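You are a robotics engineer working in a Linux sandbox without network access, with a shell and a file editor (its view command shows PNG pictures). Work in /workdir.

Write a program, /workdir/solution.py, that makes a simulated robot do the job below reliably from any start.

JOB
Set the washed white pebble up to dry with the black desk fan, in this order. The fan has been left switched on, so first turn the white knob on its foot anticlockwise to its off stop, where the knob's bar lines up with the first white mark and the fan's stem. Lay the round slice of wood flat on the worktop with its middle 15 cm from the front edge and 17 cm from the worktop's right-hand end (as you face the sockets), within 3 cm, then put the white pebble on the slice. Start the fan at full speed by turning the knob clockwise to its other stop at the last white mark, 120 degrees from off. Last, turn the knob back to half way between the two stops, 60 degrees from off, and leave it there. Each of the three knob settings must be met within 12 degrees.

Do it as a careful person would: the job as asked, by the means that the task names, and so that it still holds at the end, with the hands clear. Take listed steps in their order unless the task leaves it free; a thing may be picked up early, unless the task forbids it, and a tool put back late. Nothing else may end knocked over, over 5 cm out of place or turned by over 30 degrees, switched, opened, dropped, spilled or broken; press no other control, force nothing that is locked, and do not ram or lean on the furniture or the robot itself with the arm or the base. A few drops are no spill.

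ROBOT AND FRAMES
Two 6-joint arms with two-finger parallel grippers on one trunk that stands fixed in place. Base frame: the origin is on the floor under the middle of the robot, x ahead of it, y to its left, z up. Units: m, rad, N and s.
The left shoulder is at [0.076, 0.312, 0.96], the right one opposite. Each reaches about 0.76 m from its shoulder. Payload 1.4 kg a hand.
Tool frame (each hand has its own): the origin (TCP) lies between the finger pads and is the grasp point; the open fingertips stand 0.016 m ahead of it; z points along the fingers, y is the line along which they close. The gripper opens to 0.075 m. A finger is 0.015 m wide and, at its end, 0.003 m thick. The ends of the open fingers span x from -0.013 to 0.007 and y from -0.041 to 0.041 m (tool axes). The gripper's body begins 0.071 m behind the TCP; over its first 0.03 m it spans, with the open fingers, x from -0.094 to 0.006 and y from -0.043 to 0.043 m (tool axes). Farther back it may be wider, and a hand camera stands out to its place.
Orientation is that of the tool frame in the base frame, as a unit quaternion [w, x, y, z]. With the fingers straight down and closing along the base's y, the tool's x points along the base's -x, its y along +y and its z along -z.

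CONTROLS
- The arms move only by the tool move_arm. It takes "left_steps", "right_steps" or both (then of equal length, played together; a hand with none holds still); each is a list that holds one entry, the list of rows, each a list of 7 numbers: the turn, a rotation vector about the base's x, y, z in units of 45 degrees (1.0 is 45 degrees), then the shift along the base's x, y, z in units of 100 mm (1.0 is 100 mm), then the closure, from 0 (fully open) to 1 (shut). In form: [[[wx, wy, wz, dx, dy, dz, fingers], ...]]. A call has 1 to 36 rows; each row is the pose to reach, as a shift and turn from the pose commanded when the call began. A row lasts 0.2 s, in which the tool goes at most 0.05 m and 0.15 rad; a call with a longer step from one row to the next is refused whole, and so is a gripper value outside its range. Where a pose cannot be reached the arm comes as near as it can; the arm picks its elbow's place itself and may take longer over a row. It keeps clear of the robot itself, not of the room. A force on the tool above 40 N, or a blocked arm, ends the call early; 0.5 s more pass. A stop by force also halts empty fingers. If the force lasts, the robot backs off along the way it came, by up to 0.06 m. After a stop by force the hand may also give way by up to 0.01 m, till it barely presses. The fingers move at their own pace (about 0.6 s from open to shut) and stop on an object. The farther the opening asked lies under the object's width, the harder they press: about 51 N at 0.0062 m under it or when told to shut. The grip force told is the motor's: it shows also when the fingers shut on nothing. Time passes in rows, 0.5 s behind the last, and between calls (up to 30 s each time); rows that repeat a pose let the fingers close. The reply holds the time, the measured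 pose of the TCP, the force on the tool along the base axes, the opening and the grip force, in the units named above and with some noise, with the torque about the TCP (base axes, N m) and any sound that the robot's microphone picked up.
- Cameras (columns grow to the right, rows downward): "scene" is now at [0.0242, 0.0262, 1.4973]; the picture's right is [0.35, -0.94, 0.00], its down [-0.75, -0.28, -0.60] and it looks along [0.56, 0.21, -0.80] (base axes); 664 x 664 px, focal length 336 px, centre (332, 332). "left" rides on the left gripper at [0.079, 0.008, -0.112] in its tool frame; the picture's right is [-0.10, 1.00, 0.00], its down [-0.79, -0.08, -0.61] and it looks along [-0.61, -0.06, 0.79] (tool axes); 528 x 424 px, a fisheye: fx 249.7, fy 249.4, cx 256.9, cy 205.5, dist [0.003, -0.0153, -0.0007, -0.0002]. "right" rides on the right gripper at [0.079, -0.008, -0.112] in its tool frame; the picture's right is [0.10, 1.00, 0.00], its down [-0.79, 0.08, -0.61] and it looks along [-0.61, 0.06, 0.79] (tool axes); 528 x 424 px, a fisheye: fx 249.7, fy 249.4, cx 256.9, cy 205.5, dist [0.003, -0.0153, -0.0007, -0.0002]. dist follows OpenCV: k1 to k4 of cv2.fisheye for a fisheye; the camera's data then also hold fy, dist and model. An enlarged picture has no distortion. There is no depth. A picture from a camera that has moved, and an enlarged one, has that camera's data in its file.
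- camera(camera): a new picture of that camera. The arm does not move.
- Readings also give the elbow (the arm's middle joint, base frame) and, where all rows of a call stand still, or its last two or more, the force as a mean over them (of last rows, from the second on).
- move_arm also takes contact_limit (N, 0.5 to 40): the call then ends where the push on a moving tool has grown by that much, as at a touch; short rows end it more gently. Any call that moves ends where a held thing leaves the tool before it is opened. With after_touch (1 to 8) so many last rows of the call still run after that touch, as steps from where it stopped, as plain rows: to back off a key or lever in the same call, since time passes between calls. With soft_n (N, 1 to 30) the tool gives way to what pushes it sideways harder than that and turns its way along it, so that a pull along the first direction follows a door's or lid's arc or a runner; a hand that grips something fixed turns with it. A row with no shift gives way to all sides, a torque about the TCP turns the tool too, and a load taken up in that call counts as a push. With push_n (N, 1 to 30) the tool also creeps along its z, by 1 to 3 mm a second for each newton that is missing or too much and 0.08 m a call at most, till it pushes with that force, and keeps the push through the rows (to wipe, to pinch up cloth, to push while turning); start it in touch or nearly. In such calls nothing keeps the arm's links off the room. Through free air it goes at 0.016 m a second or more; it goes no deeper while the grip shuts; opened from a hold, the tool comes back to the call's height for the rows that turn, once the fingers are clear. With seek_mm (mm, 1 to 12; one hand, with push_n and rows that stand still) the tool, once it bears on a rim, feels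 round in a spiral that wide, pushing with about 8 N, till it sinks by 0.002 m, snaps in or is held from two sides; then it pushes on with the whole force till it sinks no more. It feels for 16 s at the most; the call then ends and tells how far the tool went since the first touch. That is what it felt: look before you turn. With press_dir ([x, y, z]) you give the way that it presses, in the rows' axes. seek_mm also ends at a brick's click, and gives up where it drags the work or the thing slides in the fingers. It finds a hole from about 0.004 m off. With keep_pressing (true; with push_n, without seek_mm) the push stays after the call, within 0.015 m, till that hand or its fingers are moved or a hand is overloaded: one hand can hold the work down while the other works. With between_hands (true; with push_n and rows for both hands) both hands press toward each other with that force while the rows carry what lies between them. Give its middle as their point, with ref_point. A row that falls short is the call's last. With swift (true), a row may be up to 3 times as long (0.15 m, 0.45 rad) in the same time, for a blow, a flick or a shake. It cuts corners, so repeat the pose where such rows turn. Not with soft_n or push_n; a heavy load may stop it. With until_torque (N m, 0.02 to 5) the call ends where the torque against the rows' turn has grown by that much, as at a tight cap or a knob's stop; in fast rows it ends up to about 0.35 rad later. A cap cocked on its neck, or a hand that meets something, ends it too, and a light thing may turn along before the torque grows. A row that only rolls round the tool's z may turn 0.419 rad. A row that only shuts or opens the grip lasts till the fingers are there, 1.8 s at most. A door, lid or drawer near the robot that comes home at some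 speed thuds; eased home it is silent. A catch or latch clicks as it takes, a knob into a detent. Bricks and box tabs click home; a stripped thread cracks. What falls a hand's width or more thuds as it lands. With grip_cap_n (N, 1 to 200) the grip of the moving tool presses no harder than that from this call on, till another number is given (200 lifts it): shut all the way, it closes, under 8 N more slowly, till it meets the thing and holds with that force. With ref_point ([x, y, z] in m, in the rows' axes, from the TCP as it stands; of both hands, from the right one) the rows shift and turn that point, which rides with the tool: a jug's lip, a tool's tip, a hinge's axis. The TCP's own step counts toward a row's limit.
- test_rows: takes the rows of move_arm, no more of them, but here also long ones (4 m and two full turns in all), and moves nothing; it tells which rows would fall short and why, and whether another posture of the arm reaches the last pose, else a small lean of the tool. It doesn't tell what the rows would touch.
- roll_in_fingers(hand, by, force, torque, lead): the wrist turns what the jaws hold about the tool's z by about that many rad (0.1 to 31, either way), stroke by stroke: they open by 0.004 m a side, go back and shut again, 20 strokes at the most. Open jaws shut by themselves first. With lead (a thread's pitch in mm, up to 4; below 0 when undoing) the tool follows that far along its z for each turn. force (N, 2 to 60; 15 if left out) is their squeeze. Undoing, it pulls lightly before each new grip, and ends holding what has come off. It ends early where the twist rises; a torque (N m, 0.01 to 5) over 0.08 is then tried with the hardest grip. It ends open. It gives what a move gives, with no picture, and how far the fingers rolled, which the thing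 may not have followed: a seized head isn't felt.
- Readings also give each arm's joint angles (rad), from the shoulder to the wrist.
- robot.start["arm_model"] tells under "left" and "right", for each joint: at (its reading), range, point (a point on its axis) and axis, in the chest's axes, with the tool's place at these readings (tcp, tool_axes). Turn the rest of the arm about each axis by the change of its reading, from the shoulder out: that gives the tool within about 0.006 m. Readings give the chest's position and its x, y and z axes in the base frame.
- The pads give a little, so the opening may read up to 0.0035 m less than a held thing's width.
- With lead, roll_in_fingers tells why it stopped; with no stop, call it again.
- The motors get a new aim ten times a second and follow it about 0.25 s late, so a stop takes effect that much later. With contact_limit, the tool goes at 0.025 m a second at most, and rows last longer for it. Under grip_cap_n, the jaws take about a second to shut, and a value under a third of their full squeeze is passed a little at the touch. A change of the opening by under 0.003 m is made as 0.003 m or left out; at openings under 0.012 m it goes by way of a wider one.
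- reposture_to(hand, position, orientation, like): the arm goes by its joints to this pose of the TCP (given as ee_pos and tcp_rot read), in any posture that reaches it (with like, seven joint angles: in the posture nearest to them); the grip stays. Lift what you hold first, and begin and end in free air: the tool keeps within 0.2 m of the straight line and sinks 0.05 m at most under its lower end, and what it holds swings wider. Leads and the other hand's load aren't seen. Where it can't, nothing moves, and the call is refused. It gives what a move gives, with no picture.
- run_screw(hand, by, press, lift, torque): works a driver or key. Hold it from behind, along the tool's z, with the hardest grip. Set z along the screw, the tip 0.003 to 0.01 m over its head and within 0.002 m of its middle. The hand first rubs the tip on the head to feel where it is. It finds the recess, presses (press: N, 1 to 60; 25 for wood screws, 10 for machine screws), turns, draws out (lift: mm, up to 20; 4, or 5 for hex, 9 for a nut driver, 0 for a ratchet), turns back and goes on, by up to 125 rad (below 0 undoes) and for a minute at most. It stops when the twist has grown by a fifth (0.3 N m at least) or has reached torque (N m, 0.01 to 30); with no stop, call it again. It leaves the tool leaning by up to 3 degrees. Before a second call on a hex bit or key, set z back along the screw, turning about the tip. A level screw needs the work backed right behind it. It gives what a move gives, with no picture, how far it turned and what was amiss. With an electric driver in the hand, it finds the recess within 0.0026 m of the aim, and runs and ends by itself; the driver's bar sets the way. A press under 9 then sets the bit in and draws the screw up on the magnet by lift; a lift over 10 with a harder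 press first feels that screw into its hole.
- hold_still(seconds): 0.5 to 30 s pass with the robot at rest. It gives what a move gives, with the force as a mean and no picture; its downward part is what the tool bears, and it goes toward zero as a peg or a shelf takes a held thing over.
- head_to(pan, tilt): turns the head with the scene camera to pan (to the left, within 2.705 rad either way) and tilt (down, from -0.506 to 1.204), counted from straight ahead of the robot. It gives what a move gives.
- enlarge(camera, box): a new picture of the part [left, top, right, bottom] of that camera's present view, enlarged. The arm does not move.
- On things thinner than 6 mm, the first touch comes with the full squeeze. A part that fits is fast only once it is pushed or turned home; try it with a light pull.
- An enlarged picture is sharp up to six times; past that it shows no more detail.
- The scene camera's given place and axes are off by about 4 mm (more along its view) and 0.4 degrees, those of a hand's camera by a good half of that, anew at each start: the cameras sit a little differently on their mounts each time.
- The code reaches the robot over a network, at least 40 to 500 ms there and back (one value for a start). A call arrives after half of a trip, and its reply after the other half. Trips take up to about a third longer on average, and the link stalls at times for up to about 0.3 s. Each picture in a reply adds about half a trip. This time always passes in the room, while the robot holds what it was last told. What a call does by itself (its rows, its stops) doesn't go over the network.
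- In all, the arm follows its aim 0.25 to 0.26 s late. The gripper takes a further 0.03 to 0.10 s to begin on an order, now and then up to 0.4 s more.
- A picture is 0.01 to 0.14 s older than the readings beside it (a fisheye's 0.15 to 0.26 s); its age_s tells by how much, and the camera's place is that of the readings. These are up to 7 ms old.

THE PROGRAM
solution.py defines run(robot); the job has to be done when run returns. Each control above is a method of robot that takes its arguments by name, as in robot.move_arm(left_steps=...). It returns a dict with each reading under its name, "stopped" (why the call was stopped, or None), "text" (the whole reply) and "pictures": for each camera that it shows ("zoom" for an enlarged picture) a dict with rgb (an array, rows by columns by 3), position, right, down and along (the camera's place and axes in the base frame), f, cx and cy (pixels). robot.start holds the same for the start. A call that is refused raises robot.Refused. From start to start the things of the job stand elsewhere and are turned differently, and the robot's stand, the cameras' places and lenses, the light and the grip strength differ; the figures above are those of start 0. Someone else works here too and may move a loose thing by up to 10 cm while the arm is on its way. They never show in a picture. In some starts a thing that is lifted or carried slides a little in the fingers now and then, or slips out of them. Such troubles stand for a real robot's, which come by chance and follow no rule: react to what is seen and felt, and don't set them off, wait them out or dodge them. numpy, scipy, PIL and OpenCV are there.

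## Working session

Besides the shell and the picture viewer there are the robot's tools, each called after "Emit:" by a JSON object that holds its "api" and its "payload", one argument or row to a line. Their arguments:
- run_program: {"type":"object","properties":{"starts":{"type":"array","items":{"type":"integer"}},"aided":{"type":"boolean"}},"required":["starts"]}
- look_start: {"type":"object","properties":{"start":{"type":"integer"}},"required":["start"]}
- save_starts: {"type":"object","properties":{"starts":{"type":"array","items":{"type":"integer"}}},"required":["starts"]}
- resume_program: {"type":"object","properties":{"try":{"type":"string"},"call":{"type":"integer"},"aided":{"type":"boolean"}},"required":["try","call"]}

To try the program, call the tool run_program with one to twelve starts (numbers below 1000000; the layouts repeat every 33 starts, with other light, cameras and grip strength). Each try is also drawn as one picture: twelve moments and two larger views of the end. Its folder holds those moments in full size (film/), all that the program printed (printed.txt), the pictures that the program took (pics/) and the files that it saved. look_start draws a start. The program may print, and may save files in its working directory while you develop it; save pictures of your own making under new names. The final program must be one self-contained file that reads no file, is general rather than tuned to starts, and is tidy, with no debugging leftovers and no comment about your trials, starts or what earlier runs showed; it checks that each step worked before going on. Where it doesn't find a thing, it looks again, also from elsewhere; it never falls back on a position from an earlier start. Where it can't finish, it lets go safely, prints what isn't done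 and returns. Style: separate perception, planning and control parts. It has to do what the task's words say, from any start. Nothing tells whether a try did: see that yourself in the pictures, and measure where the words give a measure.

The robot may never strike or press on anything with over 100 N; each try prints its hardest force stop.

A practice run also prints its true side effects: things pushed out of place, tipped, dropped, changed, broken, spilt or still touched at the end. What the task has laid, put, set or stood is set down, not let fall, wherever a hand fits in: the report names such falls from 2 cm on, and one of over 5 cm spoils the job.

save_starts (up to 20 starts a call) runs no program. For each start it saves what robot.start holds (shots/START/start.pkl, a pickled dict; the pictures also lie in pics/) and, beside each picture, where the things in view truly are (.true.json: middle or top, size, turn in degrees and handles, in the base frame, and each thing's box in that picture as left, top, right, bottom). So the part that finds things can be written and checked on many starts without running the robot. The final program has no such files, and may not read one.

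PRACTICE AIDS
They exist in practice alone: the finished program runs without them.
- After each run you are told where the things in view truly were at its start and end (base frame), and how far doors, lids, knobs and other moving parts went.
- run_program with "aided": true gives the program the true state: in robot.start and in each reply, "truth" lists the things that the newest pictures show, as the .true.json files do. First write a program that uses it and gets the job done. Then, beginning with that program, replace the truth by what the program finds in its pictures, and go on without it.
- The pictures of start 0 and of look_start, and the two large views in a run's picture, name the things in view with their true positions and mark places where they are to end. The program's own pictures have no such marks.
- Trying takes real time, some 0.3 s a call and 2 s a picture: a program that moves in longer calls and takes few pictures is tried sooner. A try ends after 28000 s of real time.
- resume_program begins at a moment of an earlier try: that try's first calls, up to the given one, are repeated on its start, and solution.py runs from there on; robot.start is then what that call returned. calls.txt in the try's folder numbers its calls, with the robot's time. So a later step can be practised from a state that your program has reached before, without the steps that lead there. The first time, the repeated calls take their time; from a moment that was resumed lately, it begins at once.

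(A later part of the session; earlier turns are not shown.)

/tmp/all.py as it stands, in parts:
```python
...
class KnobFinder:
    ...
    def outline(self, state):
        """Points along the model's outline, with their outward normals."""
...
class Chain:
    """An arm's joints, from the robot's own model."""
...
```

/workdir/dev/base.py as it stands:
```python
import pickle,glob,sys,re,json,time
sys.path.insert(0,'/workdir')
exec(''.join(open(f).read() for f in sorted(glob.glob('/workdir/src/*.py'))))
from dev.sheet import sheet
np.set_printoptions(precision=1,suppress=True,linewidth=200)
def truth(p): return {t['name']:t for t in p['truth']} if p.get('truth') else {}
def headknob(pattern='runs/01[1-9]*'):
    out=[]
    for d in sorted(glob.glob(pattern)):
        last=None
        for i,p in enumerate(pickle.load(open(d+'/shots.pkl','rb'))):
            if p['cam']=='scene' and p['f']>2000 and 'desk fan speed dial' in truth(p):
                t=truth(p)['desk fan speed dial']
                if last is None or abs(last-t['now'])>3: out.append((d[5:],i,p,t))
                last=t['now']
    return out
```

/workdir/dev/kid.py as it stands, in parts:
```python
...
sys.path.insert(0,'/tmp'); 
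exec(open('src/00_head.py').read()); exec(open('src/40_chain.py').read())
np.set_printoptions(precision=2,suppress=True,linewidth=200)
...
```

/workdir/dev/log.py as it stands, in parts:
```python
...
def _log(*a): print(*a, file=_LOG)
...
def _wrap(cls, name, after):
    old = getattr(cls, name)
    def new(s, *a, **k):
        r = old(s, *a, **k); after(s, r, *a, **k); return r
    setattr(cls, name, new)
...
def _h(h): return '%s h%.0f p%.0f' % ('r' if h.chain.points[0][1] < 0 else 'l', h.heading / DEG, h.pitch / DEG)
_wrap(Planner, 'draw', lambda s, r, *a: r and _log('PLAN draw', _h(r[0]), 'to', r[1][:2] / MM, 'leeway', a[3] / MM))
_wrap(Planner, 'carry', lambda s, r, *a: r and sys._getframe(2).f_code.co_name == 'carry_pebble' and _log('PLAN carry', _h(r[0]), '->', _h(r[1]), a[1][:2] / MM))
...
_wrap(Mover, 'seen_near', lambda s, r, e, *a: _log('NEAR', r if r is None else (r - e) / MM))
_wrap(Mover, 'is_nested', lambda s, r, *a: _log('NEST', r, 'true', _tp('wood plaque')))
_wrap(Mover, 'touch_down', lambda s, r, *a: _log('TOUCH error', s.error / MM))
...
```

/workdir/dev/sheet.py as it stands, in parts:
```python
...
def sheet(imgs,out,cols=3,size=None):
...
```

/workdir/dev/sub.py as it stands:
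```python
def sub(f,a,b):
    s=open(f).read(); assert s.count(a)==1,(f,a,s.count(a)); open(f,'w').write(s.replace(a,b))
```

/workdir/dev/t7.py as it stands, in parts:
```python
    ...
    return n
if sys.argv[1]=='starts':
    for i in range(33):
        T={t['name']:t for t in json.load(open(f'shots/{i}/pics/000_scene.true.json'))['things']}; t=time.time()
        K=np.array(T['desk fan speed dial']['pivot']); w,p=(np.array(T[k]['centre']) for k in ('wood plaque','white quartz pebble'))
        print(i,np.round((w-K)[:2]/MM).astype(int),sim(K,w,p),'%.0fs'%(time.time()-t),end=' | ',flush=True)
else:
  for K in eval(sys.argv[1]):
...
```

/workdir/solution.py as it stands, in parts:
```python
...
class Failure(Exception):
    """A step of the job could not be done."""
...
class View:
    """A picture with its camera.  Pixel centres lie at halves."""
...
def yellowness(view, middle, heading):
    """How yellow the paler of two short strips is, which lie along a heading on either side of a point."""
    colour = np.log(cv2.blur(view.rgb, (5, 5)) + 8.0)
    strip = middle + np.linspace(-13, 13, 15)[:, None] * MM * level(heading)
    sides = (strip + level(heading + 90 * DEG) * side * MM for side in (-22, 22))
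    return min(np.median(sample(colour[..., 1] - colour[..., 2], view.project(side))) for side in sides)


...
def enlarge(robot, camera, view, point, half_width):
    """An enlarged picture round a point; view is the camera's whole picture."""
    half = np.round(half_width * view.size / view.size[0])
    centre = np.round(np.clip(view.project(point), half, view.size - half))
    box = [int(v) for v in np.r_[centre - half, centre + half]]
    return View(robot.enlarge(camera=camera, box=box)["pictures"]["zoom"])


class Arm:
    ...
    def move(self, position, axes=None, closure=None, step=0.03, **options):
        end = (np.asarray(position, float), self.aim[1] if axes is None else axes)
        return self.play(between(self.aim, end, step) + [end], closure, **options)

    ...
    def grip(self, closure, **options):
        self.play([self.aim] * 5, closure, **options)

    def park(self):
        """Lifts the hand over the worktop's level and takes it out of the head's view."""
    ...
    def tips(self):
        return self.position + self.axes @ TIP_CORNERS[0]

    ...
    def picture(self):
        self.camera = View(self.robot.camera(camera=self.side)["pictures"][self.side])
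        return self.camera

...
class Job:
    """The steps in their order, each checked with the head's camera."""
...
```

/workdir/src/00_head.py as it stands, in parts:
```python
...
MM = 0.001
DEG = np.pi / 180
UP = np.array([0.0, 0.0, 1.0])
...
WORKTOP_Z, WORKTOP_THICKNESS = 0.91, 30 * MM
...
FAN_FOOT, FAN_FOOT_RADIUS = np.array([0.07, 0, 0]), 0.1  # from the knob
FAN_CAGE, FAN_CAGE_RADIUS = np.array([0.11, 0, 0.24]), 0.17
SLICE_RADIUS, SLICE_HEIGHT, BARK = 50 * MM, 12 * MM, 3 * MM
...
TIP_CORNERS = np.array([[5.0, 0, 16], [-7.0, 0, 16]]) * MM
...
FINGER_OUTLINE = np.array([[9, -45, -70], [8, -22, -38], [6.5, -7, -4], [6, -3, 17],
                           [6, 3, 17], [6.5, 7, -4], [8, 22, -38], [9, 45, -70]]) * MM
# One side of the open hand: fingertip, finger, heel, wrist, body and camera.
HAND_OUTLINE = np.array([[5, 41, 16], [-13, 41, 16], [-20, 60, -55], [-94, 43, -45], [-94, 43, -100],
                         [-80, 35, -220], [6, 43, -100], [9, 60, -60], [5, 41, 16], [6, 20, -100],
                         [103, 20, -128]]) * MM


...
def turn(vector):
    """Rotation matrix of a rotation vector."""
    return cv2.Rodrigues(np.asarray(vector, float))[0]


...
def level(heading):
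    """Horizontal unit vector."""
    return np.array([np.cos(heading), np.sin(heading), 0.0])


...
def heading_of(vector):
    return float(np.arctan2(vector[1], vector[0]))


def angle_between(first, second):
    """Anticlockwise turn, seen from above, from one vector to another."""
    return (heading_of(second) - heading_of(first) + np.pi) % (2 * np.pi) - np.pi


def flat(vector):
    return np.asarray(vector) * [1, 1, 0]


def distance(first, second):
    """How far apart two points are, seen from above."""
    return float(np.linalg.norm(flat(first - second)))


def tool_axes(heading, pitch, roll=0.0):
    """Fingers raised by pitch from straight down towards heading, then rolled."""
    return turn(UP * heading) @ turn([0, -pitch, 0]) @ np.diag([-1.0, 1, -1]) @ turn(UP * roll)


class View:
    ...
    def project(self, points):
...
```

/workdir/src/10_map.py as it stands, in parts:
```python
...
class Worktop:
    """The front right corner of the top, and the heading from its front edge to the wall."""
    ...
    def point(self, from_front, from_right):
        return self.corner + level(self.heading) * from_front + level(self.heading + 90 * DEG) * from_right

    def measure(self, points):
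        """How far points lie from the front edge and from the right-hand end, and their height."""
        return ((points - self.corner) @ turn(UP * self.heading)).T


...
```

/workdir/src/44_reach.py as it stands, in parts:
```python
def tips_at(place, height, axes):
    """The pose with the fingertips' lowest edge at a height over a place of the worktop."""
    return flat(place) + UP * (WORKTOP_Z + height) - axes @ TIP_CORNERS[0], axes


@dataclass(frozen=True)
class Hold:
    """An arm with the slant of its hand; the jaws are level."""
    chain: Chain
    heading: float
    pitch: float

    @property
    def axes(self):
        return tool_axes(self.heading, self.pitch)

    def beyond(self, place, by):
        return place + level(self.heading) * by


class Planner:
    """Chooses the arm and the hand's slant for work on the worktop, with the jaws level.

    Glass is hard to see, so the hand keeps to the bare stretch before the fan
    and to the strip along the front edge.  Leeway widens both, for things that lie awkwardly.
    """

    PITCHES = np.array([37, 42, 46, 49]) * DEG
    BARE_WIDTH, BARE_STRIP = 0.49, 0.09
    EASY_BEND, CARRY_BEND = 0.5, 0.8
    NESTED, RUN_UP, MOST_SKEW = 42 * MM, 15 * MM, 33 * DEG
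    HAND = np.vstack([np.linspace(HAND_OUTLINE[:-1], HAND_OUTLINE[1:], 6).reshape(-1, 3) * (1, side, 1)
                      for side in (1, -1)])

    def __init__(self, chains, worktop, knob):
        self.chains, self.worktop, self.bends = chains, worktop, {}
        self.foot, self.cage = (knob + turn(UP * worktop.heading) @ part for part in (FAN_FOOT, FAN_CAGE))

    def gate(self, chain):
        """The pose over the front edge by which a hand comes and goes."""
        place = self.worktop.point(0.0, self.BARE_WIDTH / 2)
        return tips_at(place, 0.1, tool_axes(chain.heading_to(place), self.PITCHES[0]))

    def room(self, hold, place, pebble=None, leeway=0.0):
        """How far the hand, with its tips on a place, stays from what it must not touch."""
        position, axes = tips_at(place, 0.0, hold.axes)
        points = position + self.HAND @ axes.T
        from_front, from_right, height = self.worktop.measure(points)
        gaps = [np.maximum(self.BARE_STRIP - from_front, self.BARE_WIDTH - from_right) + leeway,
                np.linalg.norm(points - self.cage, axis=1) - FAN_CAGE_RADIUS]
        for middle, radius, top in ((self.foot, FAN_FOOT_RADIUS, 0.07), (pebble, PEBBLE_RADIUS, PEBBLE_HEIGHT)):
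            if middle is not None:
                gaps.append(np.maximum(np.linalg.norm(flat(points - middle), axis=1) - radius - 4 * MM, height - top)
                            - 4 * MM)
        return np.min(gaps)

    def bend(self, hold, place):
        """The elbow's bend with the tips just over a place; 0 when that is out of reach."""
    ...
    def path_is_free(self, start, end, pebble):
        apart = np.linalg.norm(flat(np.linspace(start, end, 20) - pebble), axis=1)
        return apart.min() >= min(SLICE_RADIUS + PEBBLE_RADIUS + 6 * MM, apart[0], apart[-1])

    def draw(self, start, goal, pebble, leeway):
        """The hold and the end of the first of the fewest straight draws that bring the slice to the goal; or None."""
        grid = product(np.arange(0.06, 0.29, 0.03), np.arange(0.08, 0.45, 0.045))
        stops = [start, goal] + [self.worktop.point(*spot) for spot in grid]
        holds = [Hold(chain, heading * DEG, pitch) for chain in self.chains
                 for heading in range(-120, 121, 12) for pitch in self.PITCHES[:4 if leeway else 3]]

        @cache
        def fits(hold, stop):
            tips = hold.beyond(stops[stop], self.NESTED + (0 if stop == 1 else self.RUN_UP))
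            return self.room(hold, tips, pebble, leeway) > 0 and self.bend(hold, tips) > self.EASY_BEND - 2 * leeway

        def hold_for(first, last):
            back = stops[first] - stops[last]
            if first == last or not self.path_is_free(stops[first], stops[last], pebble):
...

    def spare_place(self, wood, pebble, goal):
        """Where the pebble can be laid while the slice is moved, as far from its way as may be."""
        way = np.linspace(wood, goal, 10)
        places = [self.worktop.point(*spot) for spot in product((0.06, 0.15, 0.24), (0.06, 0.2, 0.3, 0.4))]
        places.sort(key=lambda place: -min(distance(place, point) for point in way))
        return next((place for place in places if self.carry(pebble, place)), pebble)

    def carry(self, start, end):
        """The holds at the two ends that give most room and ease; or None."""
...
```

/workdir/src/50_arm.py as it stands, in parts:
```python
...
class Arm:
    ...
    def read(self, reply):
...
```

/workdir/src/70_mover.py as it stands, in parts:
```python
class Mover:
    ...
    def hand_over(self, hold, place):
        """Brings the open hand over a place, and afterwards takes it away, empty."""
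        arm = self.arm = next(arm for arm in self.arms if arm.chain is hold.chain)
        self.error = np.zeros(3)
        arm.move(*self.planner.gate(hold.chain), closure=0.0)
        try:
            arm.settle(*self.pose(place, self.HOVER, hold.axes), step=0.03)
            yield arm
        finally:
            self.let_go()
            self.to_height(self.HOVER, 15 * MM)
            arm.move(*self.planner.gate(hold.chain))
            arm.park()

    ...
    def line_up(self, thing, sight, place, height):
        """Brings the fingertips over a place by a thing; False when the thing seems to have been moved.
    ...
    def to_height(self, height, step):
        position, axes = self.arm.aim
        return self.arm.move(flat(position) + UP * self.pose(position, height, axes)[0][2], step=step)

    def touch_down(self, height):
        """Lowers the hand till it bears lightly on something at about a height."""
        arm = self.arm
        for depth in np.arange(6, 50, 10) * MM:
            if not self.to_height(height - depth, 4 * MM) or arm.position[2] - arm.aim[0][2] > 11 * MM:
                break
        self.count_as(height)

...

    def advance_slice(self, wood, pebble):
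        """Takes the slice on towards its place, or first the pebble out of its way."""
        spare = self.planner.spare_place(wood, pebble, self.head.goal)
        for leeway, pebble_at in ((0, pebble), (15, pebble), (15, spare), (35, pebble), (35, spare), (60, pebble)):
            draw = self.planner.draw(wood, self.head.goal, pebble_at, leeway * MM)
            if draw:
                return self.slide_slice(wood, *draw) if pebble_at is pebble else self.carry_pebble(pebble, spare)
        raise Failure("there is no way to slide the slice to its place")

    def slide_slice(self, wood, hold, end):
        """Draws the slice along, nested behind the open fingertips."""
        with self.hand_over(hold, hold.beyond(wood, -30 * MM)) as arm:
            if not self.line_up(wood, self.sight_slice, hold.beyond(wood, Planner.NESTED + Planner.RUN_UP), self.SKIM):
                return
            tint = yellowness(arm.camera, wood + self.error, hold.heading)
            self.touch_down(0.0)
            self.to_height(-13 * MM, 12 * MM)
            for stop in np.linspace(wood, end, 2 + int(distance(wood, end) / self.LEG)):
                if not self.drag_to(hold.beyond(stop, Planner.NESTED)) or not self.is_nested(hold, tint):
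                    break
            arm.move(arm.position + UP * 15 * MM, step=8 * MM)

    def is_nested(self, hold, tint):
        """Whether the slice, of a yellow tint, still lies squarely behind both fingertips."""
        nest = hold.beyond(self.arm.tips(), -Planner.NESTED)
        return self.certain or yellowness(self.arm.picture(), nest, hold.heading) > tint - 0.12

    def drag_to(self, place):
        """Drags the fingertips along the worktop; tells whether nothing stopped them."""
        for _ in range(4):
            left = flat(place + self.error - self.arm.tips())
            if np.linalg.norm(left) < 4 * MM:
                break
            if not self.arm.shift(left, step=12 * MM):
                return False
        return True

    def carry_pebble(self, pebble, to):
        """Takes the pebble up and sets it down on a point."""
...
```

```bash
cd /workdir && cp -r src /tmp/src_030 && cat dev/sub.py && python - <<'E'
from dev.sub import sub
f='src/44_reach.py'
sub(f,'''    heading: float
    pitch: float

    @property
    def axes(self):
        return tool_axes(self.heading, self.pitch)

    def beyond(self, place, by):
        return place + level(self.heading) * by
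''','''    heading: float
    pitch: float
    shut: bool = False

    @property
    def axes(self):
        return tool_axes(self.heading, self.pitch)

    def beyond(self, place, by):
        return place + level(self.heading) * by

    def skew_from(self, direction):
        return abs((self.heading - heading_of(direction) + np.pi) % (2 * np.pi) - np.pi)


@dataclass
class Slide:
    """A straight move of the slice.  Lead goes from its middle to the fingertips that move it."""
    hold: Hold
    lead: np.ndarray
    end: np.ndarray

    def run_up(self, start):
        """Where the fingertips come down, clear of the slice."""
        return start + self.lead + level(heading_of(self.lead)) * 15 * MM
''')
sub(f,'''    NESTED, RUN_UP, MOST_SKEW = 42 * MM, 15 * MM, 33 * DEG
    HAND = np.vstack([np.linspace(HAND_OUTLINE[:-1], HAND_OUTLINE[1:], 6).reshape(-1, 3) * (1, side, 1)
                      for side in (1, -1)])
''','''    NESTED, MOST_SKEW = 42 * MM, 33 * DEG
    TOUCHING, NUDGE = 58 * MM, 60 * MM
    HAND = np.vstack([np.linspace(HAND_OUTLINE[:-1], HAND_OUTLINE[1:], 6).reshape(-1, 3) * (1, side, 1)
                      for side in (1, -1)])
''')
sub(f,'''        points = position + self.HAND @ axes.T
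''','''        outline = self.HAND.copy()
        if hold.shut:
            half_width = np.interp(-outline[:, 2], *(FINGER_OUTLINE[4:, (2, 1)] * (-1, 1)).T)
            outline[:, 1] = np.where(outline[:, 0] > -30 * MM, np.clip(outline[:, 1], -half_width, half_width),
                                     outline[:, 1])
        points = position + outline @ axes.T
''')
s=open(f).read()
a=s.index('    def draw(self'); b=s.index('    def spare_place')
s=s[:a]+'''    def holds(self, pitches, shut=False):
        return [Hold(chain, heading * DEG, pitch, shut)
                for chain, heading, pitch in product(self.chains, range(-120, 121, 12), pitches)]

    def fits(self, hold, place, pebble, leeway):
        return self.room(hold, place, pebble, leeway) > 0 and self.bend(hold, place) > self.EASY_BEND - 2 * leeway

    def draw(self, start, goal, pebble, leeway):
        """The first of the fewest slides with the open hand that bring the slice to the goal; or None."""
        grid = product(np.arange(0.06, 0.29, 0.03), np.arange(0.08, 0.45, 0.045))
        stops = [start, goal] + [self.worktop.point(*spot) for spot in grid]
        holds = self.holds(self.PITCHES[:4 if leeway else 3])

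        @cache
        def fits(hold, stop):
            return self.fits(hold, hold.beyond(stops[stop], self.NESTED + (stop != 1) * RUN_UP), pebble, leeway)

        def hold_for(first, last):
            back = stops[first] - stops[last]
            if first == last or not self.path_is_free(stops[first], stops[last], pebble):
                return None
            near = [hold for hold in holds if hold.skew_from(back) < self.MOST_SKEW]
            near.sort(key=lambda hold: hold.skew_from(back) + 2 * hold.pitch)
            return next((hold for hold in near if fits(hold, first) and fits(hold, last)), None)

        order = sorted(range(2, len(stops)), key=lambda k: distance(start, stops[k]) + distance(stops[k], goal))
        ends = [1]
        for _ in range(3):
            for end in ends:
                hold = hold_for(0, end)
                if hold:
                    return Slide(hold, level(hold.heading) * self.NESTED, stops[end])
            ends = [k for k in order if k not in ends and any(hold_for(k, end) for end in ends)]
        return None

    def nudge(self, start, goal, pebble, leeway):
        """A short slide with the shut fingertips, out of a place too tight for the open hand; or None."""
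        from_front = self.worktop.measure(start)[0]
        backs = [level(self.worktop.heading + swing * DEG) for swing in range(0, 91, 15)]
        for back in sorted(backs, key=lambda back: distance(start - back * self.NUDGE, goal)):
            end = start - back * min(self.NUDGE, from_front - 0.05)
            if distance(start, end) < 15 * MM or not self.path_is_free(start, end, pebble):
                continue
            for hold in sorted(self.holds(self.PITCHES, True), key=lambda hold: hold.skew_from(back) + 2 * hold.pitch):
                slide = Slide(hold, back * self.TOUCHING, end)
                if hold.skew_from(back) < 100 * DEG and all(
                        self.fits(hold, place, pebble, leeway) for place in (slide.run_up(start), end + slide.lead)):
                    return slide
        return None

'''+s[b:]
s=s.replace("level(heading_of(self.lead)) * 15 * MM","level(heading_of(self.lead)) * RUN_UP")
s=s.replace('''def tips_at(''','''RUN_UP = 15 * MM


def tips_at(''',1)
open(f,'w').write(s)
E
cat > dev/t18.py <<'E'
exec(open('dev/base.py').read())
s=pickle.load(open('shots/0/start.pkl','rb')); C=[Chain(s,k) for k in ('left','right')]
def jug_gap(W,pts):
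    f,r,h=W.measure(pts)
    body=np.maximum(np.hypot(f-.18,r-.6235)-(.045+.015*np.clip(h/.145,0,1)),h-.145)
    d=np.stack([np.abs(f-.18)-.008,np.abs(r-.548)-.0245,np.abs(h-.08)-.055]); handle=np.linalg.norm(np.maximum(d,0),axis=0)+np.minimum(d.max(0),0)
    return min(body.min(),handle.min())
def hand_pts(P,hold,place,h=0):
    position,axes=tips_at(place,h,hold.axes); o=P.HAND.copy()
    if hold.shut:
        hw=np.interp(-o[:,2],*(FINGER_OUTLINE[4:,(2,1)]*(-1,1)).T); o[:,1]=np.where(o[:,0]>-.03,np.clip(o[:,1],-hw,hw),o[:,1])
    o=np.vstack([o*(1,k,1) for k in (1,.6,.2)]) if hold.shut else o
    return position+o@axes.T
def sim(K,w,p,order):
    W=Worktop(K+(-0.365,-0.17,-0.036),0.); G=W.point(.15,.17); P=Planner(C,W,K); n=''; g=1
    for _ in range(8):
        if distance(w,G)<.005: break
        sp=P.spare_place(w,p,G)
        for fn,lw,at in order:
            d=getattr(P,fn)(w,G,sp if at else p,lw*MM)
            if d: break
        else: return n+'X',g
        if not at:
            g=min(g,*[jug_gap(W,hand_pts(P,d.hold,q)) for q in np.linspace(d.run_up(w),d.end+d.lead,12)])
            w=d.end; n+=('LR' if d.hold.shut else 'lr')[d.hold.chain is C[1]]+(str(lw) if lw else '')
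        else: p=sp; n+='P'
    else: n+='X'
    if not P.carry(p,G): n+='pX'
    return n,g
ORD=[('draw',0,0),('draw',15,0),('draw',15,1)]+[('nudge',l,a) for l in (0,15,30,45) for a in (0,1)]
if __name__=='__main__':
  for K in eval(sys.argv[1]):
    K=np.array([*K,0.946]); p=K+(-0.105,0.2,-.02); print(K*1000)
    W=Worktop(K+(-0.365,-0.17,-0.036),0.)
    for f in (0.27,0.22,0.17,0.12,0.07):
        out=[]
        for r in (0.52,0.5,0.48,0.46):
            w=W.point(f,r)+UP*.012
            if distance(w,p)<.078 or np.hypot(f-.18,r-.6235)<.105: out.append('.'); continue
            n,g=sim(K,w,p,ORD); out.append('%s/%d'%(n,g/MM))
        print('%5.2f'%f,*['%22s'%o for o in out],flush=True)
E
(python dev/t18.py "[(0.713,-0.13),(0.663,-0.18)]" > /tmp/a.txt 2>&1 &) ; time python dev/t18.py "[(0.663,-0.03),(0.663,-0.08)]"; sleep 20; cat /tmp/a.txt
```

```text
def sub(f,a,b):
    s=open(f).read(); assert s.count(a)==1,(f,a,s.count(a)); open(f,'w').write(s.replace(a,b))
[663. -30. 946.]
 0.27                 X/1000                 X/1000     L45L30L30L30l15r/5       L30L15L15l15r/20
 0.22                 X/1000                 X/1000         L30L30L30llr/5          L15L15l15r/19
 0.17                      .         L45L45l15lr/-7              L30L30X/5             L15L15X/20
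 0.12                 X/1000            L45l15lr/-6                 L30X/8            L15l15lr/20
 0.07            LLLl15lr/33             LLl15lr/33              Ll15lr/33               l15lr/33
[663. -80. 946.]
 0.27                 X/1000                 X/1000     L45L45L30L30r15/-1     L30L15L15l15r15/20
 0.22                 X/1000                 X/1000         L45L30L30llr/5          L15L15l15r/19
 0.17                      .                 X/1000              L30L30X/5          L15L15r15r/20
 0.12                 X/1000           L45l15r15/-6                 L30X/8            L15l15lr/20
 0.07            LLLl15lr/27             LLl15lr/27              Ll15lr/27               l15lr/27
[ 713. -130.  946.]
 0.27                 X/1000                 X/1000                 X/1000     L30L30L15l15r15/12
 0.22                 X/1000                 X/1000        L45L45L30lrr/-5        L30L15l15r15/15
 0.17                      .                 X/1000            L45L45lr/-7          L30L15r15lr/6
 0.12                 X/1000           L45l15r15/-6                L45lr/6            L15l15rr/20
 0.07            LLLl15rr/27             LLl15rr/27              Ll15rr/27               l15rr/27
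[ 663. -180.  946.]
 0.27                 X/1000                 X/1000    L45L45R30R15r15r/-1     L30L30L15r15r15/12
 0.22                 X/1000                 X/1000        L45R30R15r15r/5          L30R15r15r/18
 0.17                      .                 X/1000           R30R15r15r/5             R15Rr15/20
 0.12                 X/1000              L45r15/-6                R15X/22               Rr15r/36
real	8m6.318s
user	8m1.889s
sys	0m0.060s
```

```bash
cd /workdir && cat > dev/e12.py <<'E'

def run(robot):
    job = Job(robot); job.left.park(); job.right.park(); arm = job.right
    robot.head_to(pan=0, tilt=0.8); out = []
    for pos, h, p in (((0.36, 0.03, 1.16), 90, 75), ((0.36, -0.03, 1.16), 0, 80)):
        for c in (0.0, 1.0):
            arm.move(np.array(pos), tool_axes(h * DEG, p * DEG, (0 if h == 0 else -45) * DEG), closure=c); arm.grip(c)
            v = View(robot.camera(camera="scene")["pictures"]["scene"])
            z = enlarge(robot, "scene", v, arm.position + arm.axes @ [-0.02, 0, -0.07], 130)
            out.append((z, arm.position, arm.axes, c))
    import pickle; pickle.dump([(vars(z), a, b, c) for z, a, b, c in out], open('hand.pkl', 'wb'))
E
cat src/*.py dev/e12.py > solution.py
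```

```text
(no output)
```

Emit:
{"api": "run_program", "payload": {
  "starts": [0],
  "aided": true
}}

```text
start 0: the program ran to its end; ended at 34 s after 20 calls; force stops 0; side effects: none; picture: runs/031_start0/film.png
truly, at the start (base frame, m): desk fan speed dial middle [0.663, 0.02, 0.957], turned to 85.0 degrees (shut 0.0, open 120.0); wood plaque middle [0.418, 0.189, 0.916], turned 130.0 degrees; spot before the fan top [0.448, 0.02, 0.91], turned 0.0 degrees; white quartz pebble middle [0.564, 0.219, 0.926], turned 96.0 degrees; measuring jug middle [0.478, 0.46, 0.982], turned -90.0 degrees; kettle switch middle [0.621, 0.423, 0.948], turned to 0.0 degrees (shut 0.0, open 14.0)
truly, at the end (base frame, m): desk fan speed dial middle [0.663, 0.02, 0.957], turned to 85.0 degrees (shut 0.0, open 120.0); wood plaque middle [0.418, 0.189, 0.916], turned 130.0 degrees; spot before the fan top [0.448, 0.02, 0.91], turned 0.0 degrees; white quartz pebble middle [0.564, 0.219, 0.926], turned 96.0 degrees; measuring jug middle [0.478, 0.46, 0.982], turned -90.0 degrees; desk fan vanes middle [0.691, 0.02, 1.175], turned to 55.8 degrees (shut 0.0, open 180.0); kettle switch middle [0.621, 0.423, 0.948], turned to 0.0 degrees (shut 0.0, open 14.0); desk fan middle [0.733, 0.02, 1.109], turned -90.0 degrees
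truly, parts that move: desk fan speed dial turns from 0 (shut) to 120 (open) degrees: 85 at the start, 85 to 85 on the way, 85 at the end; kettle switch turns from 0 (shut) to 14 (open) degrees: 0 at the start, 0 to 0 on the way, 0 at the end; desk fan vanes turns from 0 (shut) to 180 (open) degrees: 55.8 at the start, 55.8 to 55.8 on the way, 55.8 at the end
```

```bash
cd /workdir && cat > dev/t19.py <<'E'
exec(open('dev/base.py').read())
out=[]
for i,(d,pos,ax,c) in enumerate(pickle.load(open('runs/031_start0/hand.pkl','rb'))):
    v=View.__new__(View); v.__dict__.update(d)
    im=np.clip(255*(v.rgb/255.)**0.55,0,255).astype(np.uint8).copy()
    for side,col in ((1,(255,0,0)),(-1,(0,255,0))):
        px=v.project(pos+(HAND_OUTLINE*(1,side,1))@ax.T)
        cv2.polylines(im,[px.astype(np.int32)],False,col,1)
    out.append((i,im))
sheet(out,'view/a.jpg',cols=2,size=664)
E
python dev/t19.py
```

```text
(no output)
```

View /workdir/view/a.jpg

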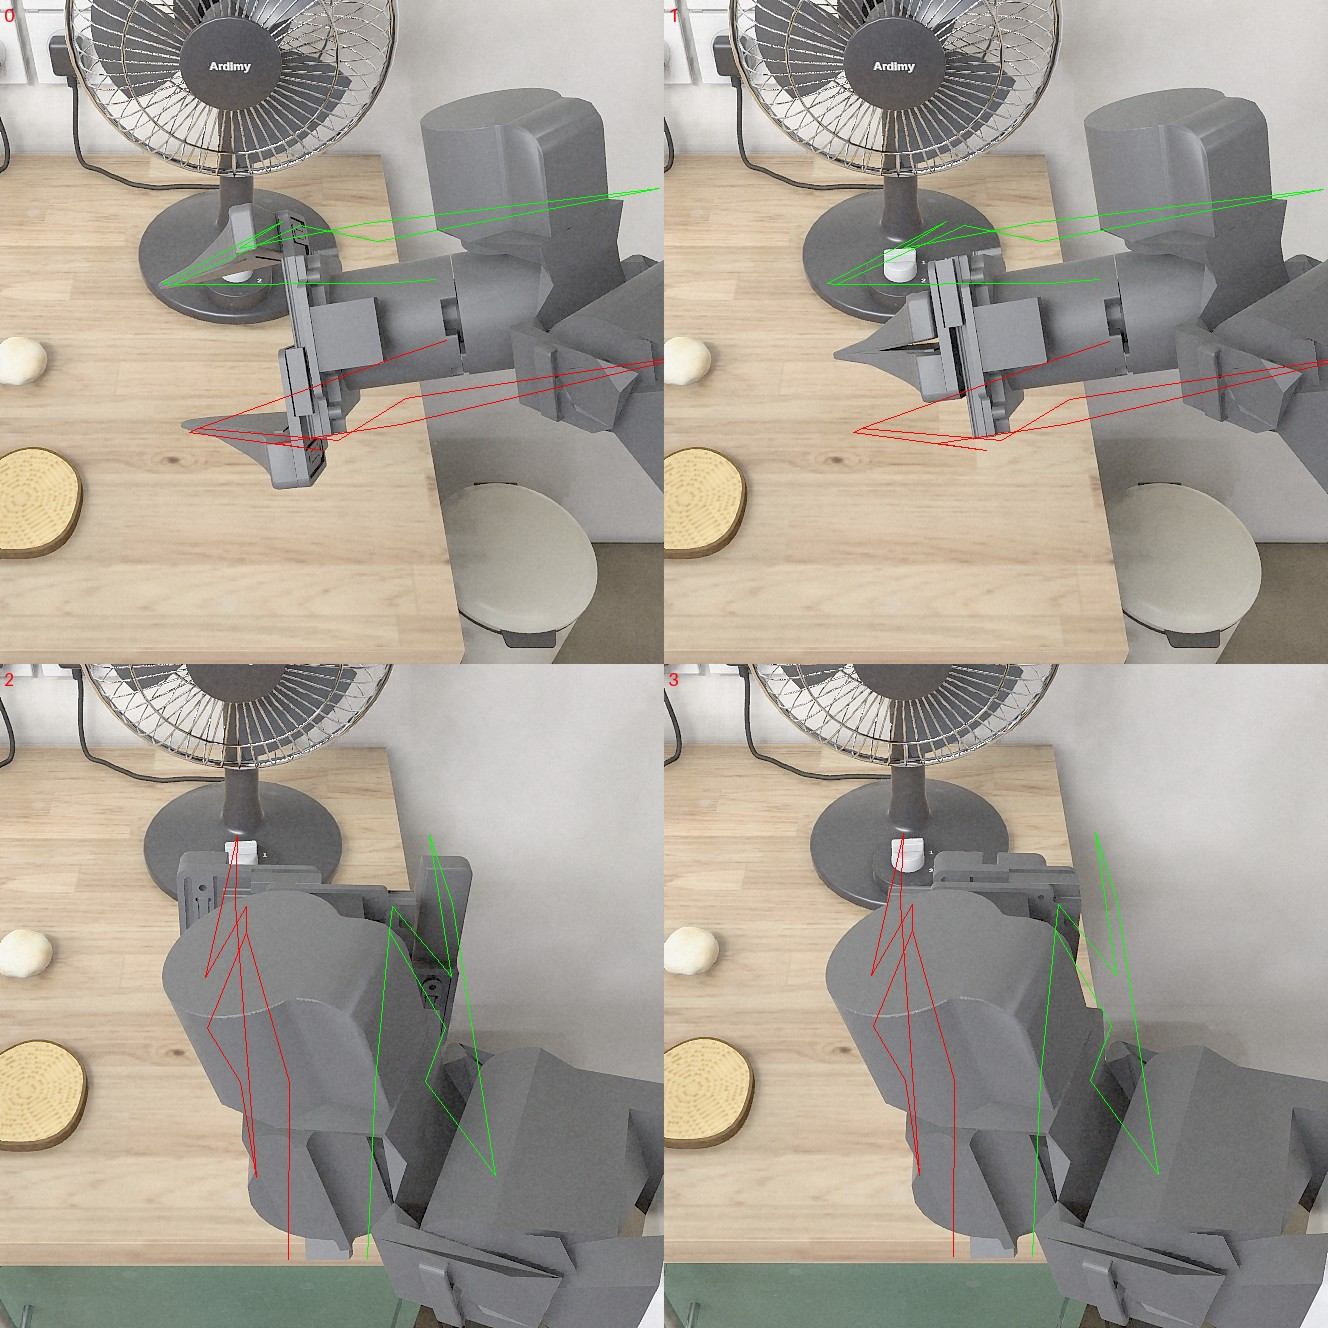

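```bash
cd /workdir && grep -n "HAND_OUTLINE\|FINGER_OUTLINE" src/*.py && python - <<'E'
from dev.sub import sub
sub('src/00_head.py','''# One side of the open hand: fingertip, finger, heel, wrist, body and camera.
HAND_OUTLINE = np.array([[5, 41, 16], [-13, 41, 16], [-20, 60, -55], [-94, 43, -45], [-94, 43, -100],
                         [-80, 35, -220], [6, 43, -100], [9, 60, -60], [5, 41, 16], [6, 20, -100],
                         [103, 20, -128]]) * MM
''','''# One side of the hand: a shut finger, how far it opens, and the body with the wrist and the camera.
JAW_OUTLINE = np.array([[5, 4, 16], [-13, 4, 16], [-88, 25, -45], [9, 25, -50], [5, 4, 16]]) * MM
JAW_TRAVEL = np.array([0, 37.5, 0]) * MM
BODY_OUTLINE = np.array([[6, 43, -65], [-85, 43, -65], [-94, 43, -100], [-80, 35, -220], [6, 43, -100],
                         [6, 20, -100], [103, 20, -128]]) * MM
''')
f='src/44_reach.py'
s=open(f).read()
a=s.index('RUN_UP = 15'); b=s.index('    def gate(')
s=s[:a]+'''def tips_at(place, height, axes):
    """The pose with the fingertips' lowest edge at a height over a place of the worktop."""
    return flat(place) + UP * (WORKTOP_Z + height) - axes @ TIP_CORNERS[0], axes


@cache
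def hand_points(closure):
    """Points along the edges of the hand, in the tool frame."""
    lines = (JAW_OUTLINE + (1 - closure) * JAW_TRAVEL, BODY_OUTLINE)
    return np.vstack([np.linspace(line[:-1], line[1:], 6).reshape(-1, 3) * (1, side, 1)
                      for line in lines for side in (1, -1)])


@dataclass(frozen=True)
class Hold:
    """An arm with the slant of its hand, which may lean to the right."""
    chain: Chain
    heading: float
    pitch: float
    lean: float = 0.0
    closure: float = 0.0

    @property
    def axes(self):
        return turn(level(self.heading) * self.lean) @ tool_axes(self.heading, self.pitch)

    def beyond(self, place, by):
        return place + level(self.heading) * by

    def skew_from(self, direction):
        return abs(angle_between(level(self.heading), direction))


@dataclass
class Slide:
    """A straight move of the slice.  Lead goes from its middle to the fingertips that move it."""
    hold: Hold
    lead: np.ndarray
    end: np.ndarray

    def run_up(self, start):
        """Where the fingertips come down, clear of the slice."""
        return start + self.lead + level(heading_of(self.lead)) * Planner.RUN_UP


class Planner:
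    """Chooses the arm and the hand's slant for work on the worktop.

    Glass is hard to see, so the hand keeps to the bare stretch before the fan
    and to the strip along the front edge.  Leeway widens both, for things that lie awkwardly.
    """

    PITCHES = np.array([37, 42, 46, 49]) * DEG
    BARE_WIDTH, BARE_STRIP = 0.495, 0.09
    EASY_BEND, CARRY_BEND = 0.5, 0.8
    NESTED, TOUCHING, RUN_UP, NUDGE = 42 * MM, 58 * MM, 15 * MM, 60 * MM
    MOST_SKEW = 33 * DEG

    def __init__(self, chains, worktop, knob):
        self.chains, self.worktop, self.bends = chains, worktop, {}
        self.foot, self.cage = (knob + turn(UP * worktop.heading) @ part for part in (FAN_FOOT, FAN_CAGE))

'''+s[b:]
a=s.index('        outline = self.HAND.copy()'); b=s.index('        from_front, from_right, height = self')
s=s[:a]+'        points = position + hand_points(hold.closure) @ axes.T\n'+s[b:]
a=s.index('    def holds(self'); b=s.index('    def fits(self')
s=s[:a]+s[b:]
s=s.replace('''        holds = self.holds(self.PITCHES[:4 if leeway else 3])
''','''        holds = [Hold(chain, heading * DEG, pitch) for chain in self.chains
                 for heading in range(-120, 121, 12) for pitch in self.PITCHES[:4 if leeway else 3]]
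''').replace("(stop != 1) * RUN_UP","(stop != 1) * self.RUN_UP")
a=s.index('    def nudge(self'); b=s.index('    def spare_place')
s=s[:a]+'''    def nudge(self, start, goal, pebble, leeway):
        """A short slide with the shut fingertips, out of a place too tight for the open hand; or None."""
        holds = [Hold(chain, heading * DEG, pitch, 35 * DEG, 1.0) for chain in self.chains
                 for heading in range(-30, 91, 15) for pitch in self.PITCHES[:3]]
        to_edge = self.worktop.measure(start)[0] - SLICE_RADIUS
        for swing in np.arange(90, -1, -15) * DEG:
            back = level(self.worktop.heading + swing)
            end = start - back * min(self.NUDGE, max(to_edge, 0) / max(np.cos(swing), 1e-3))
            if distance(start, end) < self.RUN_UP or not self.path_is_free(start, end, pebble):
                continue
            for hold in sorted(holds, key=lambda hold: hold.skew_from(back) + 2 * hold.pitch):
                slide = Slide(hold, back * self.TOUCHING, end)
                if hold.skew_from(back) < 2 * self.MOST_SKEW and all(
                        self.fits(hold, place, pebble, leeway) for place in (slide.run_up(start), end + slide.lead)):
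                    return slide
        return None

'''+s[b:]
open(f,'w').write(s)
s=open('dev/t18.py').read()
a=s.index('def hand_pts'); b=s.index('def sim')
s=s[:a]+'''def hand_pts(P,hold,place,h=0):
    position,axes=tips_at(place,h,hold.axes); o=hand_points(hold.closure)
    return position+o@axes.T
'''+s[b:]
s=s.replace("d.hold.shut","d.hold.closure").replace("(0,15,30,45)","(0,15,30)")
s=s.replace("if __name__=='__main__':","""if sys.argv[1]=='starts':
    for i in range(33):
        T={t['name']:t for t in json.load(open(f'shots/{i}/pics/000_scene.true.json'))['things']}; t=time.time()
        K=np.array(T['desk fan speed dial']['pivot']); w,p=(np.array(T[k]['centre']) for k in ('wood plaque','white quartz pebble'))
        n,g=sim(K,w,p,ORD); print(i,n,round(g/MM),'%.0fs'%(time.time()-t),end=' | ',flush=True)
else:""")
open('dev/t18.py','w').write(s)
E
(python dev/t18.py starts > /tmp/a.txt 2>&1 &) ; time python dev/t18.py "[(0.713,-0.13)]"; cat /tmp/a.txt
```

```text
src/00_head.py:44:FINGER_OUTLINE = np.array([[9, -45, -70], [8, -22, -38], [6.5, -7, -4], [6, -3, 17],
src/00_head.py:47:HAND_OUTLINE = np.array([[5, 41, 16], [-13, 41, 16], [-20, 60, -55], [-94, 43, -45], [-94, 43, -100],
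src/44_reach.py:52:    HAND = np.vstack([np.linspace(HAND_OUTLINE[:-1], HAND_OUTLINE[1:], 6).reshape(-1, 3) * (1, side, 1)
src/44_reach.py:69:            half_width = np.interp(-outline[:, 2], *(FINGER_OUTLINE[4:, (2, 1)] * (-1, 1)).T)
src/60_knob.py:66:        return KnobFinder(view, view.project(self.arm.on_hand(FINGER_OUTLINE)))
[ 713. -130.  946.]
 0.27                 X/1000                 X/1000              L30LLLX/0          L15Ll15lrr/16
 0.22           L30L30L30X/2          L15L15L15X/22                LLLX/40             Ll15lrr/16
 0.17                      .             L15L15X/24                 LLX/44             Ll15lrr/16
 0.12          L30L30l15rr/5            L15R30rr/24               LR15r/44                 Lrr/46
 0.07                L30X/17                L15X/33               l15rr/21                 lrr/40
0 lr 92 2s | 1 lr 47 2s | 2 lr 50 2s | 3 r 34 0s | 4 r 92 0s | 5 llr 41 3s | 6 rr 88 2s | 7 r 147 0s | 8 r 95 0s | 9 r 107 0s | 10 lr 50 2s | 11 r 128 0s | 12 r 175 0s | 13 r 100 0s | 14 r 120 0s | 15 lr 43 2s | 16 r 55 0s | 17 l15lr 24 6s | 18 r 186 0s | 19 rr 49 2s | 20 r 176 0s | 21 r 126 0s | 22 r 109 0s | 23 lr 45 2s | 24 r 101 0s | 25 r 104 0s | 26 r 119 0s | 27 r 175 0s | 28 lr 34 2s | 29 r 118 0s | 30 llr 38 3s | 31 r 139 0s | 32 r 89 0s | 
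real	4m39.815s
user	4m39.376s
sys	0m0.088s
```

```bash
cd /workdir && cat > dev/t20.py <<'E'
exec(open('dev/base.py').read())
s=pickle.load(open('shots/0/start.pkl','rb')); C=[Chain(s,k) for k in ('left','right')]
print(C[0].limits)
for K in ((0.713,-0.13),(0.663,-0.03)):
    K=np.array([*K,.946]); W=Worktop(K+(-0.365,-0.17,-0.036),0.); P=Planner(C,W,K); w=W.point(.05,.49)
    for name,mk,pl in (('draw',lambda c,h,p:Hold(c,h*DEG,p*DEG),lambda h:h.beyond(w,.057)),('nudge90',lambda c,h,p:Hold(c,h*DEG,p*DEG,35*DEG,1.0),lambda h:w+(0,.073,0)),('nudge90 nolean',lambda c,h,p:Hold(c,h*DEG,p*DEG,0,1.0),lambda h:w+(0,.073,0))):
        print(name)
        for c in C:
            for p in (37,46):
                print('lr'[c is C[1]],p,*['%4d:%4d/%.2f'%(h,P.room(mk(c,h,p),pl(mk(c,h,p)))/MM,P.bend(mk(c,h,p),pl(mk(c,h,p)))) for h in range(0,121,15)])
E
python dev/t20.py
```

```text
[[-2.6  3. ]
 [-1.5  2.1]
 [ 0.2  3.1]
 [-1.5  1.5]
 [ 0.   3.1]
 [-2.1  2.1]]
draw
l 37    0: -54/1.83   15: -35/1.80   30: -10/1.74   45: -21/1.67   60: -45/1.58   75: -44/1.48   90: -22/0.00  105: -16/0.00  120:  -7/0.00
l 46    0: -37/2.03   15: -18/1.98   30:   0/1.90   45: -14/1.78   60: -33/1.63   75: -40/0.00   90: -22/0.00  105: -17/0.00  120: -10/0.00
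r 37    0: -54/0.00   15: -35/0.00   30: -10/0.00   45: -21/0.00   60: -45/0.00   75: -44/0.00   90: -22/0.00  105: -16/0.00  120:  -7/0.00
r 46    0: -37/0.00   15: -18/0.00   30:   0/0.00   45: -14/0.00   60: -33/0.00   75: -40/0.00   90: -22/0.00  105: -17/0.00  120: -10/0.00
nudge90
l 37    0:   2/2.04   15:  -8/1.82   30: -21/1.56   45: -37/0.00   60: -48/0.00   75: -63/0.00   90: -78/0.00  105: -88/0.00  120:-107/0.00
l 46    0:  19/2.24   15:   3/2.02   30: -10/1.74   45: -23/0.00   60: -42/0.00   75: -45/0.00   90: -68/0.00  105: -81/0.00  120: -90/0.00
r 37    0:   2/0.78   15:  -8/0.79   30: -21/0.57   45: -37/0.00   60: -48/0.00   75: -63/0.00   90: -78/0.00  105: -88/0.00  120:-107/0.00
r 46    0:  19/0.95   15:   3/1.06   30: -10/1.01   45: -23/0.81   60: -42/0.00   75: -45/0.00   90: -68/0.00  105: -81/0.00  120: -90/0.00
nudge90 nolean
l 37    0:   2/2.10   15:  -2/2.07   30:  -5/2.00   45:  -6/1.89   60:  -8/1.75   75:  -7/1.60   90:  -3/0.00  105: -14/0.00  120: -28/0.00
l 46    0:  19/2.28   15:  13/2.24   30:   9/2.14   45:   6/2.00   60:   0/1.81   75:  -2/1.60   90:  -3/0.00  105: -16/0.00  120: -26/0.00
r 37    0:   2/0.00   15:  -2/0.00   30:  -5/0.00   45:  -6/0.00   60:  -8/0.00   75:  -7/0.00   90:  -3/0.00  105: -14/0.00  120: -28/0.00
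r 46    0:  19/0.00   15:  13/0.00   30:   9/0.00   45:   6/0.00   60:   0/0.00   75:  -2/0.00   90:  -3/0.00  105: -16/0.00  120: -26/0.00
draw
l 37    0: -54/2.09   15: -35/2.08   30: -10/2.05   45: -21/2.01   60: -45/1.95   75: -44/1.88   90: -22/1.80  105: -16/0.00  120:  -7/0.00
l 46    0: -37/2.27   15: -18/2.26   30:   0/2.22   45: -14/2.14   60: -33/2.04   75: -40/1.92   90: -22/1.81  105: -17/0.00  120: -10/0.00
r 37    0: -54/0.00   15: -35/0.00   30: -10/0.00   45: -21/0.00   60: -45/0.00   75: -44/0.00   90: -22/0.00  105: -16/0.00  120:  -7/0.00
r 46    0: -37/0.00   15: -18/0.00   30:   0/0.00   45: -14/0.00   60: -33/0.00   75: -40/0.00   90: -22/0.00  105: -17/0.00  120: -10/0.00
nudge90
l 37    0:   2/2.37   15:  -8/2.21   30: -21/2.02   45: -37/1.80   60: -48/0.00   75: -63/0.00   90: -78/0.00  105: -88/0.00  120:-107/0.00
l 46    0:  19/2.54   15:   3/2.40   30: -10/2.20   45: -23/1.96   60: -42/1.72   75: -45/0.00   90: -68/0.00  105: -81/0.00  120: -90/0.00
r 37    0:   2/0.00   15:  -8/0.00   30: -21/0.00   45: -37/0.00   60: -48/0.00   75: -63/0.00   90: -78/0.00  105: -88/0.00  120:-107/0.00
r 46    0:  19/0.00   15:   3/0.00   30: -10/0.00   45: -23/0.00   60: -42/0.00   75: -45/0.00   90: -68/0.00  105: -81/0.00  120: -90/0.00
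nudge90 nolean
l 37    0:   2/2.23   15:  -2/2.24   30:  -5/2.22   45:  -6/2.16   60:  -8/2.07   75:  -7/1.95   90:  -3/1.82  105: -14/0.00  120: -28/0.00
l 46    0:  19/2.39   15:  13/2.40   30:   9/2.37   45:   6/2.29   60:   0/2.17   75:  -2/2.01   90:  -3/1.83  105: -16/0.00  120: -26/0.00
r 37    0:   2/0.00   15:  -2/0.00   30:  -5/0.00   45:  -6/0.00   60:  -8/0.00   75:  -7/0.00   90:  -3/0.00  105: -14/0.00  120: -28/0.00
r 46    0:  19/0.00   15:  13/0.00   30:   9/0.00   45:   6/0.00   60:   0/0.00   75:  -2/0.00   90:  -3/0.00  105: -16/0.00  120: -26/0.00
```

```bash
cd /workdir && python - <<'E'
from dev.sub import sub
f='src/44_reach.py'
sub(f,'''        holds = [Hold(chain, heading * DEG, pitch, 35 * DEG, 1.0) for chain in self.chains
                 for heading in range(-30, 91, 15) for pitch in self.PITCHES[:3]]
''','''        slants = product(self.chains, np.arange(-30, 91, 15) * DEG, self.PITCHES[:3], (0.0, self.LEAN))
        holds = [Hold(*slant, closure=1.0) for slant in slants]
''')
sub(f,"key=lambda hold: hold.skew_from(back) + 2 * hold.pitch):\n                slide","key=lambda hold: hold.skew_from(back) + 2 * hold.pitch + hold.lean):\n                slide")
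sub(f,"    MOST_SKEW = 33 * DEG\n","    MOST_SKEW, LEAN = 33 * DEG, 35 * DEG\n")
f='src/70_mover.py'
s=open(f).read()
a=s.index('    def advance_slice'); b=s.index('    def drag_to')
s=s[:a]+'''    def advance_slice(self, wood, pebble):
        """Takes the slice on towards its place, or first the pebble out of its way."""
        planner, goal = self.planner, self.head.goal
        spare = planner.spare_place(wood, pebble, goal)
        for plan, leeway, pebble_at in ((planner.draw, 0, pebble), *product([planner.draw], [15], (pebble, spare)),
                                        *product([planner.nudge], (0, 15, 30), (pebble, spare))):
            slide = plan(wood, goal, pebble_at, leeway * MM)
            if slide:
                return self.slide_slice(wood, slide) if pebble_at is pebble else self.carry_pebble(pebble, spare)
        raise Failure("there is no way to slide the slice to its place")

    def slide_slice(self, wood, slide):
        """Draws the slice along behind the fingertips."""
        with self.hand_over(slide.hold, slide.hold.beyond(wood, -30 * MM)) as arm:
            if not self.line_up(wood, self.sight_slice, slide.run_up(wood), self.SKIM):
                return
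            tint = yellowness(arm.camera, wood + self.error, heading_of(slide.lead))
            self.touch_down(0.0)
            self.to_height(-13 * MM, 12 * MM)
            for stop in np.linspace(wood, slide.end, 2 + int(distance(wood, slide.end) / self.LEG)):
                if not self.drag_to(stop + slide.lead) or not self.follows(slide.lead, tint):
                    break
            arm.move(arm.position + UP * 15 * MM, step=8 * MM)

    def follows(self, lead, tint):
        """Whether the slice, of a yellow tint, still lies squarely behind the fingertips."""
        return self.certain or yellowness(self.arm.picture(), self.arm.tips() - lead, heading_of(lead)) > tint - 0.12

'''+s[b:]
s=s.replace('''        """Brings the open hand over a place, and afterwards takes it away, empty."""''','''        """Brings the hand over a place, and afterwards takes it away, empty."""''').replace("arm.move(*self.planner.gate(hold.chain), closure=0.0)","arm.move(*self.planner.gate(hold.chain), closure=hold.closure)")
open(f,'w').write(s)
s=open('dev/log.py').read()
s=s.replace("""_wrap(Planner, 'draw', lambda s, r, *a: r and _log('PLAN draw', _h(r[0]), 'to', r[1][:2] / MM, 'leeway', a[3] / MM))""","""for _n in ('draw', 'nudge'): _wrap(Planner, _n, lambda s, r, *a, n=_n: r and _log('PLAN', n, _h(r.hold), 'lean', round(r.hold.lean / DEG), 'to', r.end[:2] / MM, 'leeway', a[3] / MM))""").replace("'is_nested'","'follows'")
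open('dev/log.py','w').write(s)
E
cat src/*.py dev/log.py > solution.py
(python dev/t18.py "[(0.663,-0.03)]" > /tmp/a.txt 2>&1 &) ;(python dev/t18.py "[(0.713,-0.13)]" > /tmp/b.txt 2>&1 &) ; sed -n 70,80p runs/030_start34/calls.txt
```

```text
70 88.5 s move_arm
71 88.6 s camera
72 92.5 s move_arm
73 92.5 s camera
74 93.8 s move_arm
75 96.9 s move_arm
76 101.3 s move_arm
77 101.4 s enlarge
78 117.6 s move_arm
79 122.4 s move_arm
80 122.4 s camera
```

Emit:
{"api": "run_program", "payload": {
  "starts": [34],
  "aided": true
}}

```text
start 34: the program ran to its end; ended at 414 s after 281 calls; force stops 0; side effects: none; picture: runs/032_start34/film.png
truly, at the start (base frame, m): desk fan speed dial middle [0.713, -0.13, 0.957], turned to 85.0 degrees (shut 0.0, open 120.0); wood plaque middle [0.493, 0.114, 0.916], turned -169.0 degrees; spot before the fan top [0.498, -0.13, 0.91], turned 0.0 degrees; white quartz pebble middle [0.606, 0.086, 0.926], turned -21.0 degrees; measuring jug middle [0.528, 0.31, 0.982], turned -90.0 degrees; kettle switch middle [0.671, 0.273, 0.948], turned to 0.0 degrees (shut 0.0, open 14.0); left cupboard door middle [0.397, 0.311, 0.51], turned to 0.0 degrees (shut 0.0, open 94.0); right cupboard door middle [0.397, -0.082, 0.51], turned to 0.0 degrees (shut 0.0, open 94.0)
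truly, at the end (base frame, m): desk fan speed dial middle [0.713, -0.13, 0.957], turned to 59.7 degrees (shut 0.0, open 120.0); wood plaque middle [0.5, -0.128, 0.916], turned 178.0 degrees; spot before the fan top [0.498, -0.13, 0.91], turned 0.0 degrees; white quartz pebble middle [0.51, -0.124, 0.938], turned -53.0 degrees; measuring jug middle [0.528, 0.31, 0.982], turned -90.0 degrees; desk fan vanes middle [0.741, -0.13, 1.175], turned to 280449.6 degrees (shut 0.0, open 180.0); desk fan middle [0.783, -0.13, 1.109], turned -90.0 degrees
truly, parts that move: desk fan speed dial turns from 0 (shut) to 120 (open) degrees: 85 at the start, -0 to 120 on the way, 59.7 at the end; kettle switch turns from 0 (shut) to 14 (open) degrees: 0 at the start, 0 to 0 on the way, 0 at the end; left cupboard door turns from 0 (shut) to 94 (open) degrees: 0 at the start, 0 to 0 on the way, 0 at the end; right cupboard door turns from 0 (shut) to 94 (open) degrees: 0 at the start, 0 to 0 on the way, 0 at the end; desk fan vanes turns from 0 (shut) to 180 (open) degrees: 55.8 at the start, 55.8 to 280450 on the way, 280450 at the end; fan socket switch turns from -7 (shut) to 7 (open) degrees: 7 at the start, 7 to 7 on the way, 7 at the end; kettle socket switch turns from -7 (shut) to 7 (open) degrees: 7 at the start, 7 to 7 on the way, 7 at the end; kettle lid turns from 0 (shut) to 82 (open) degrees: -0 at the start, -0 to -0 on the way, -0 at the end
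Done: the pebble lies on the slice before the fan, which runs at half speed.
```

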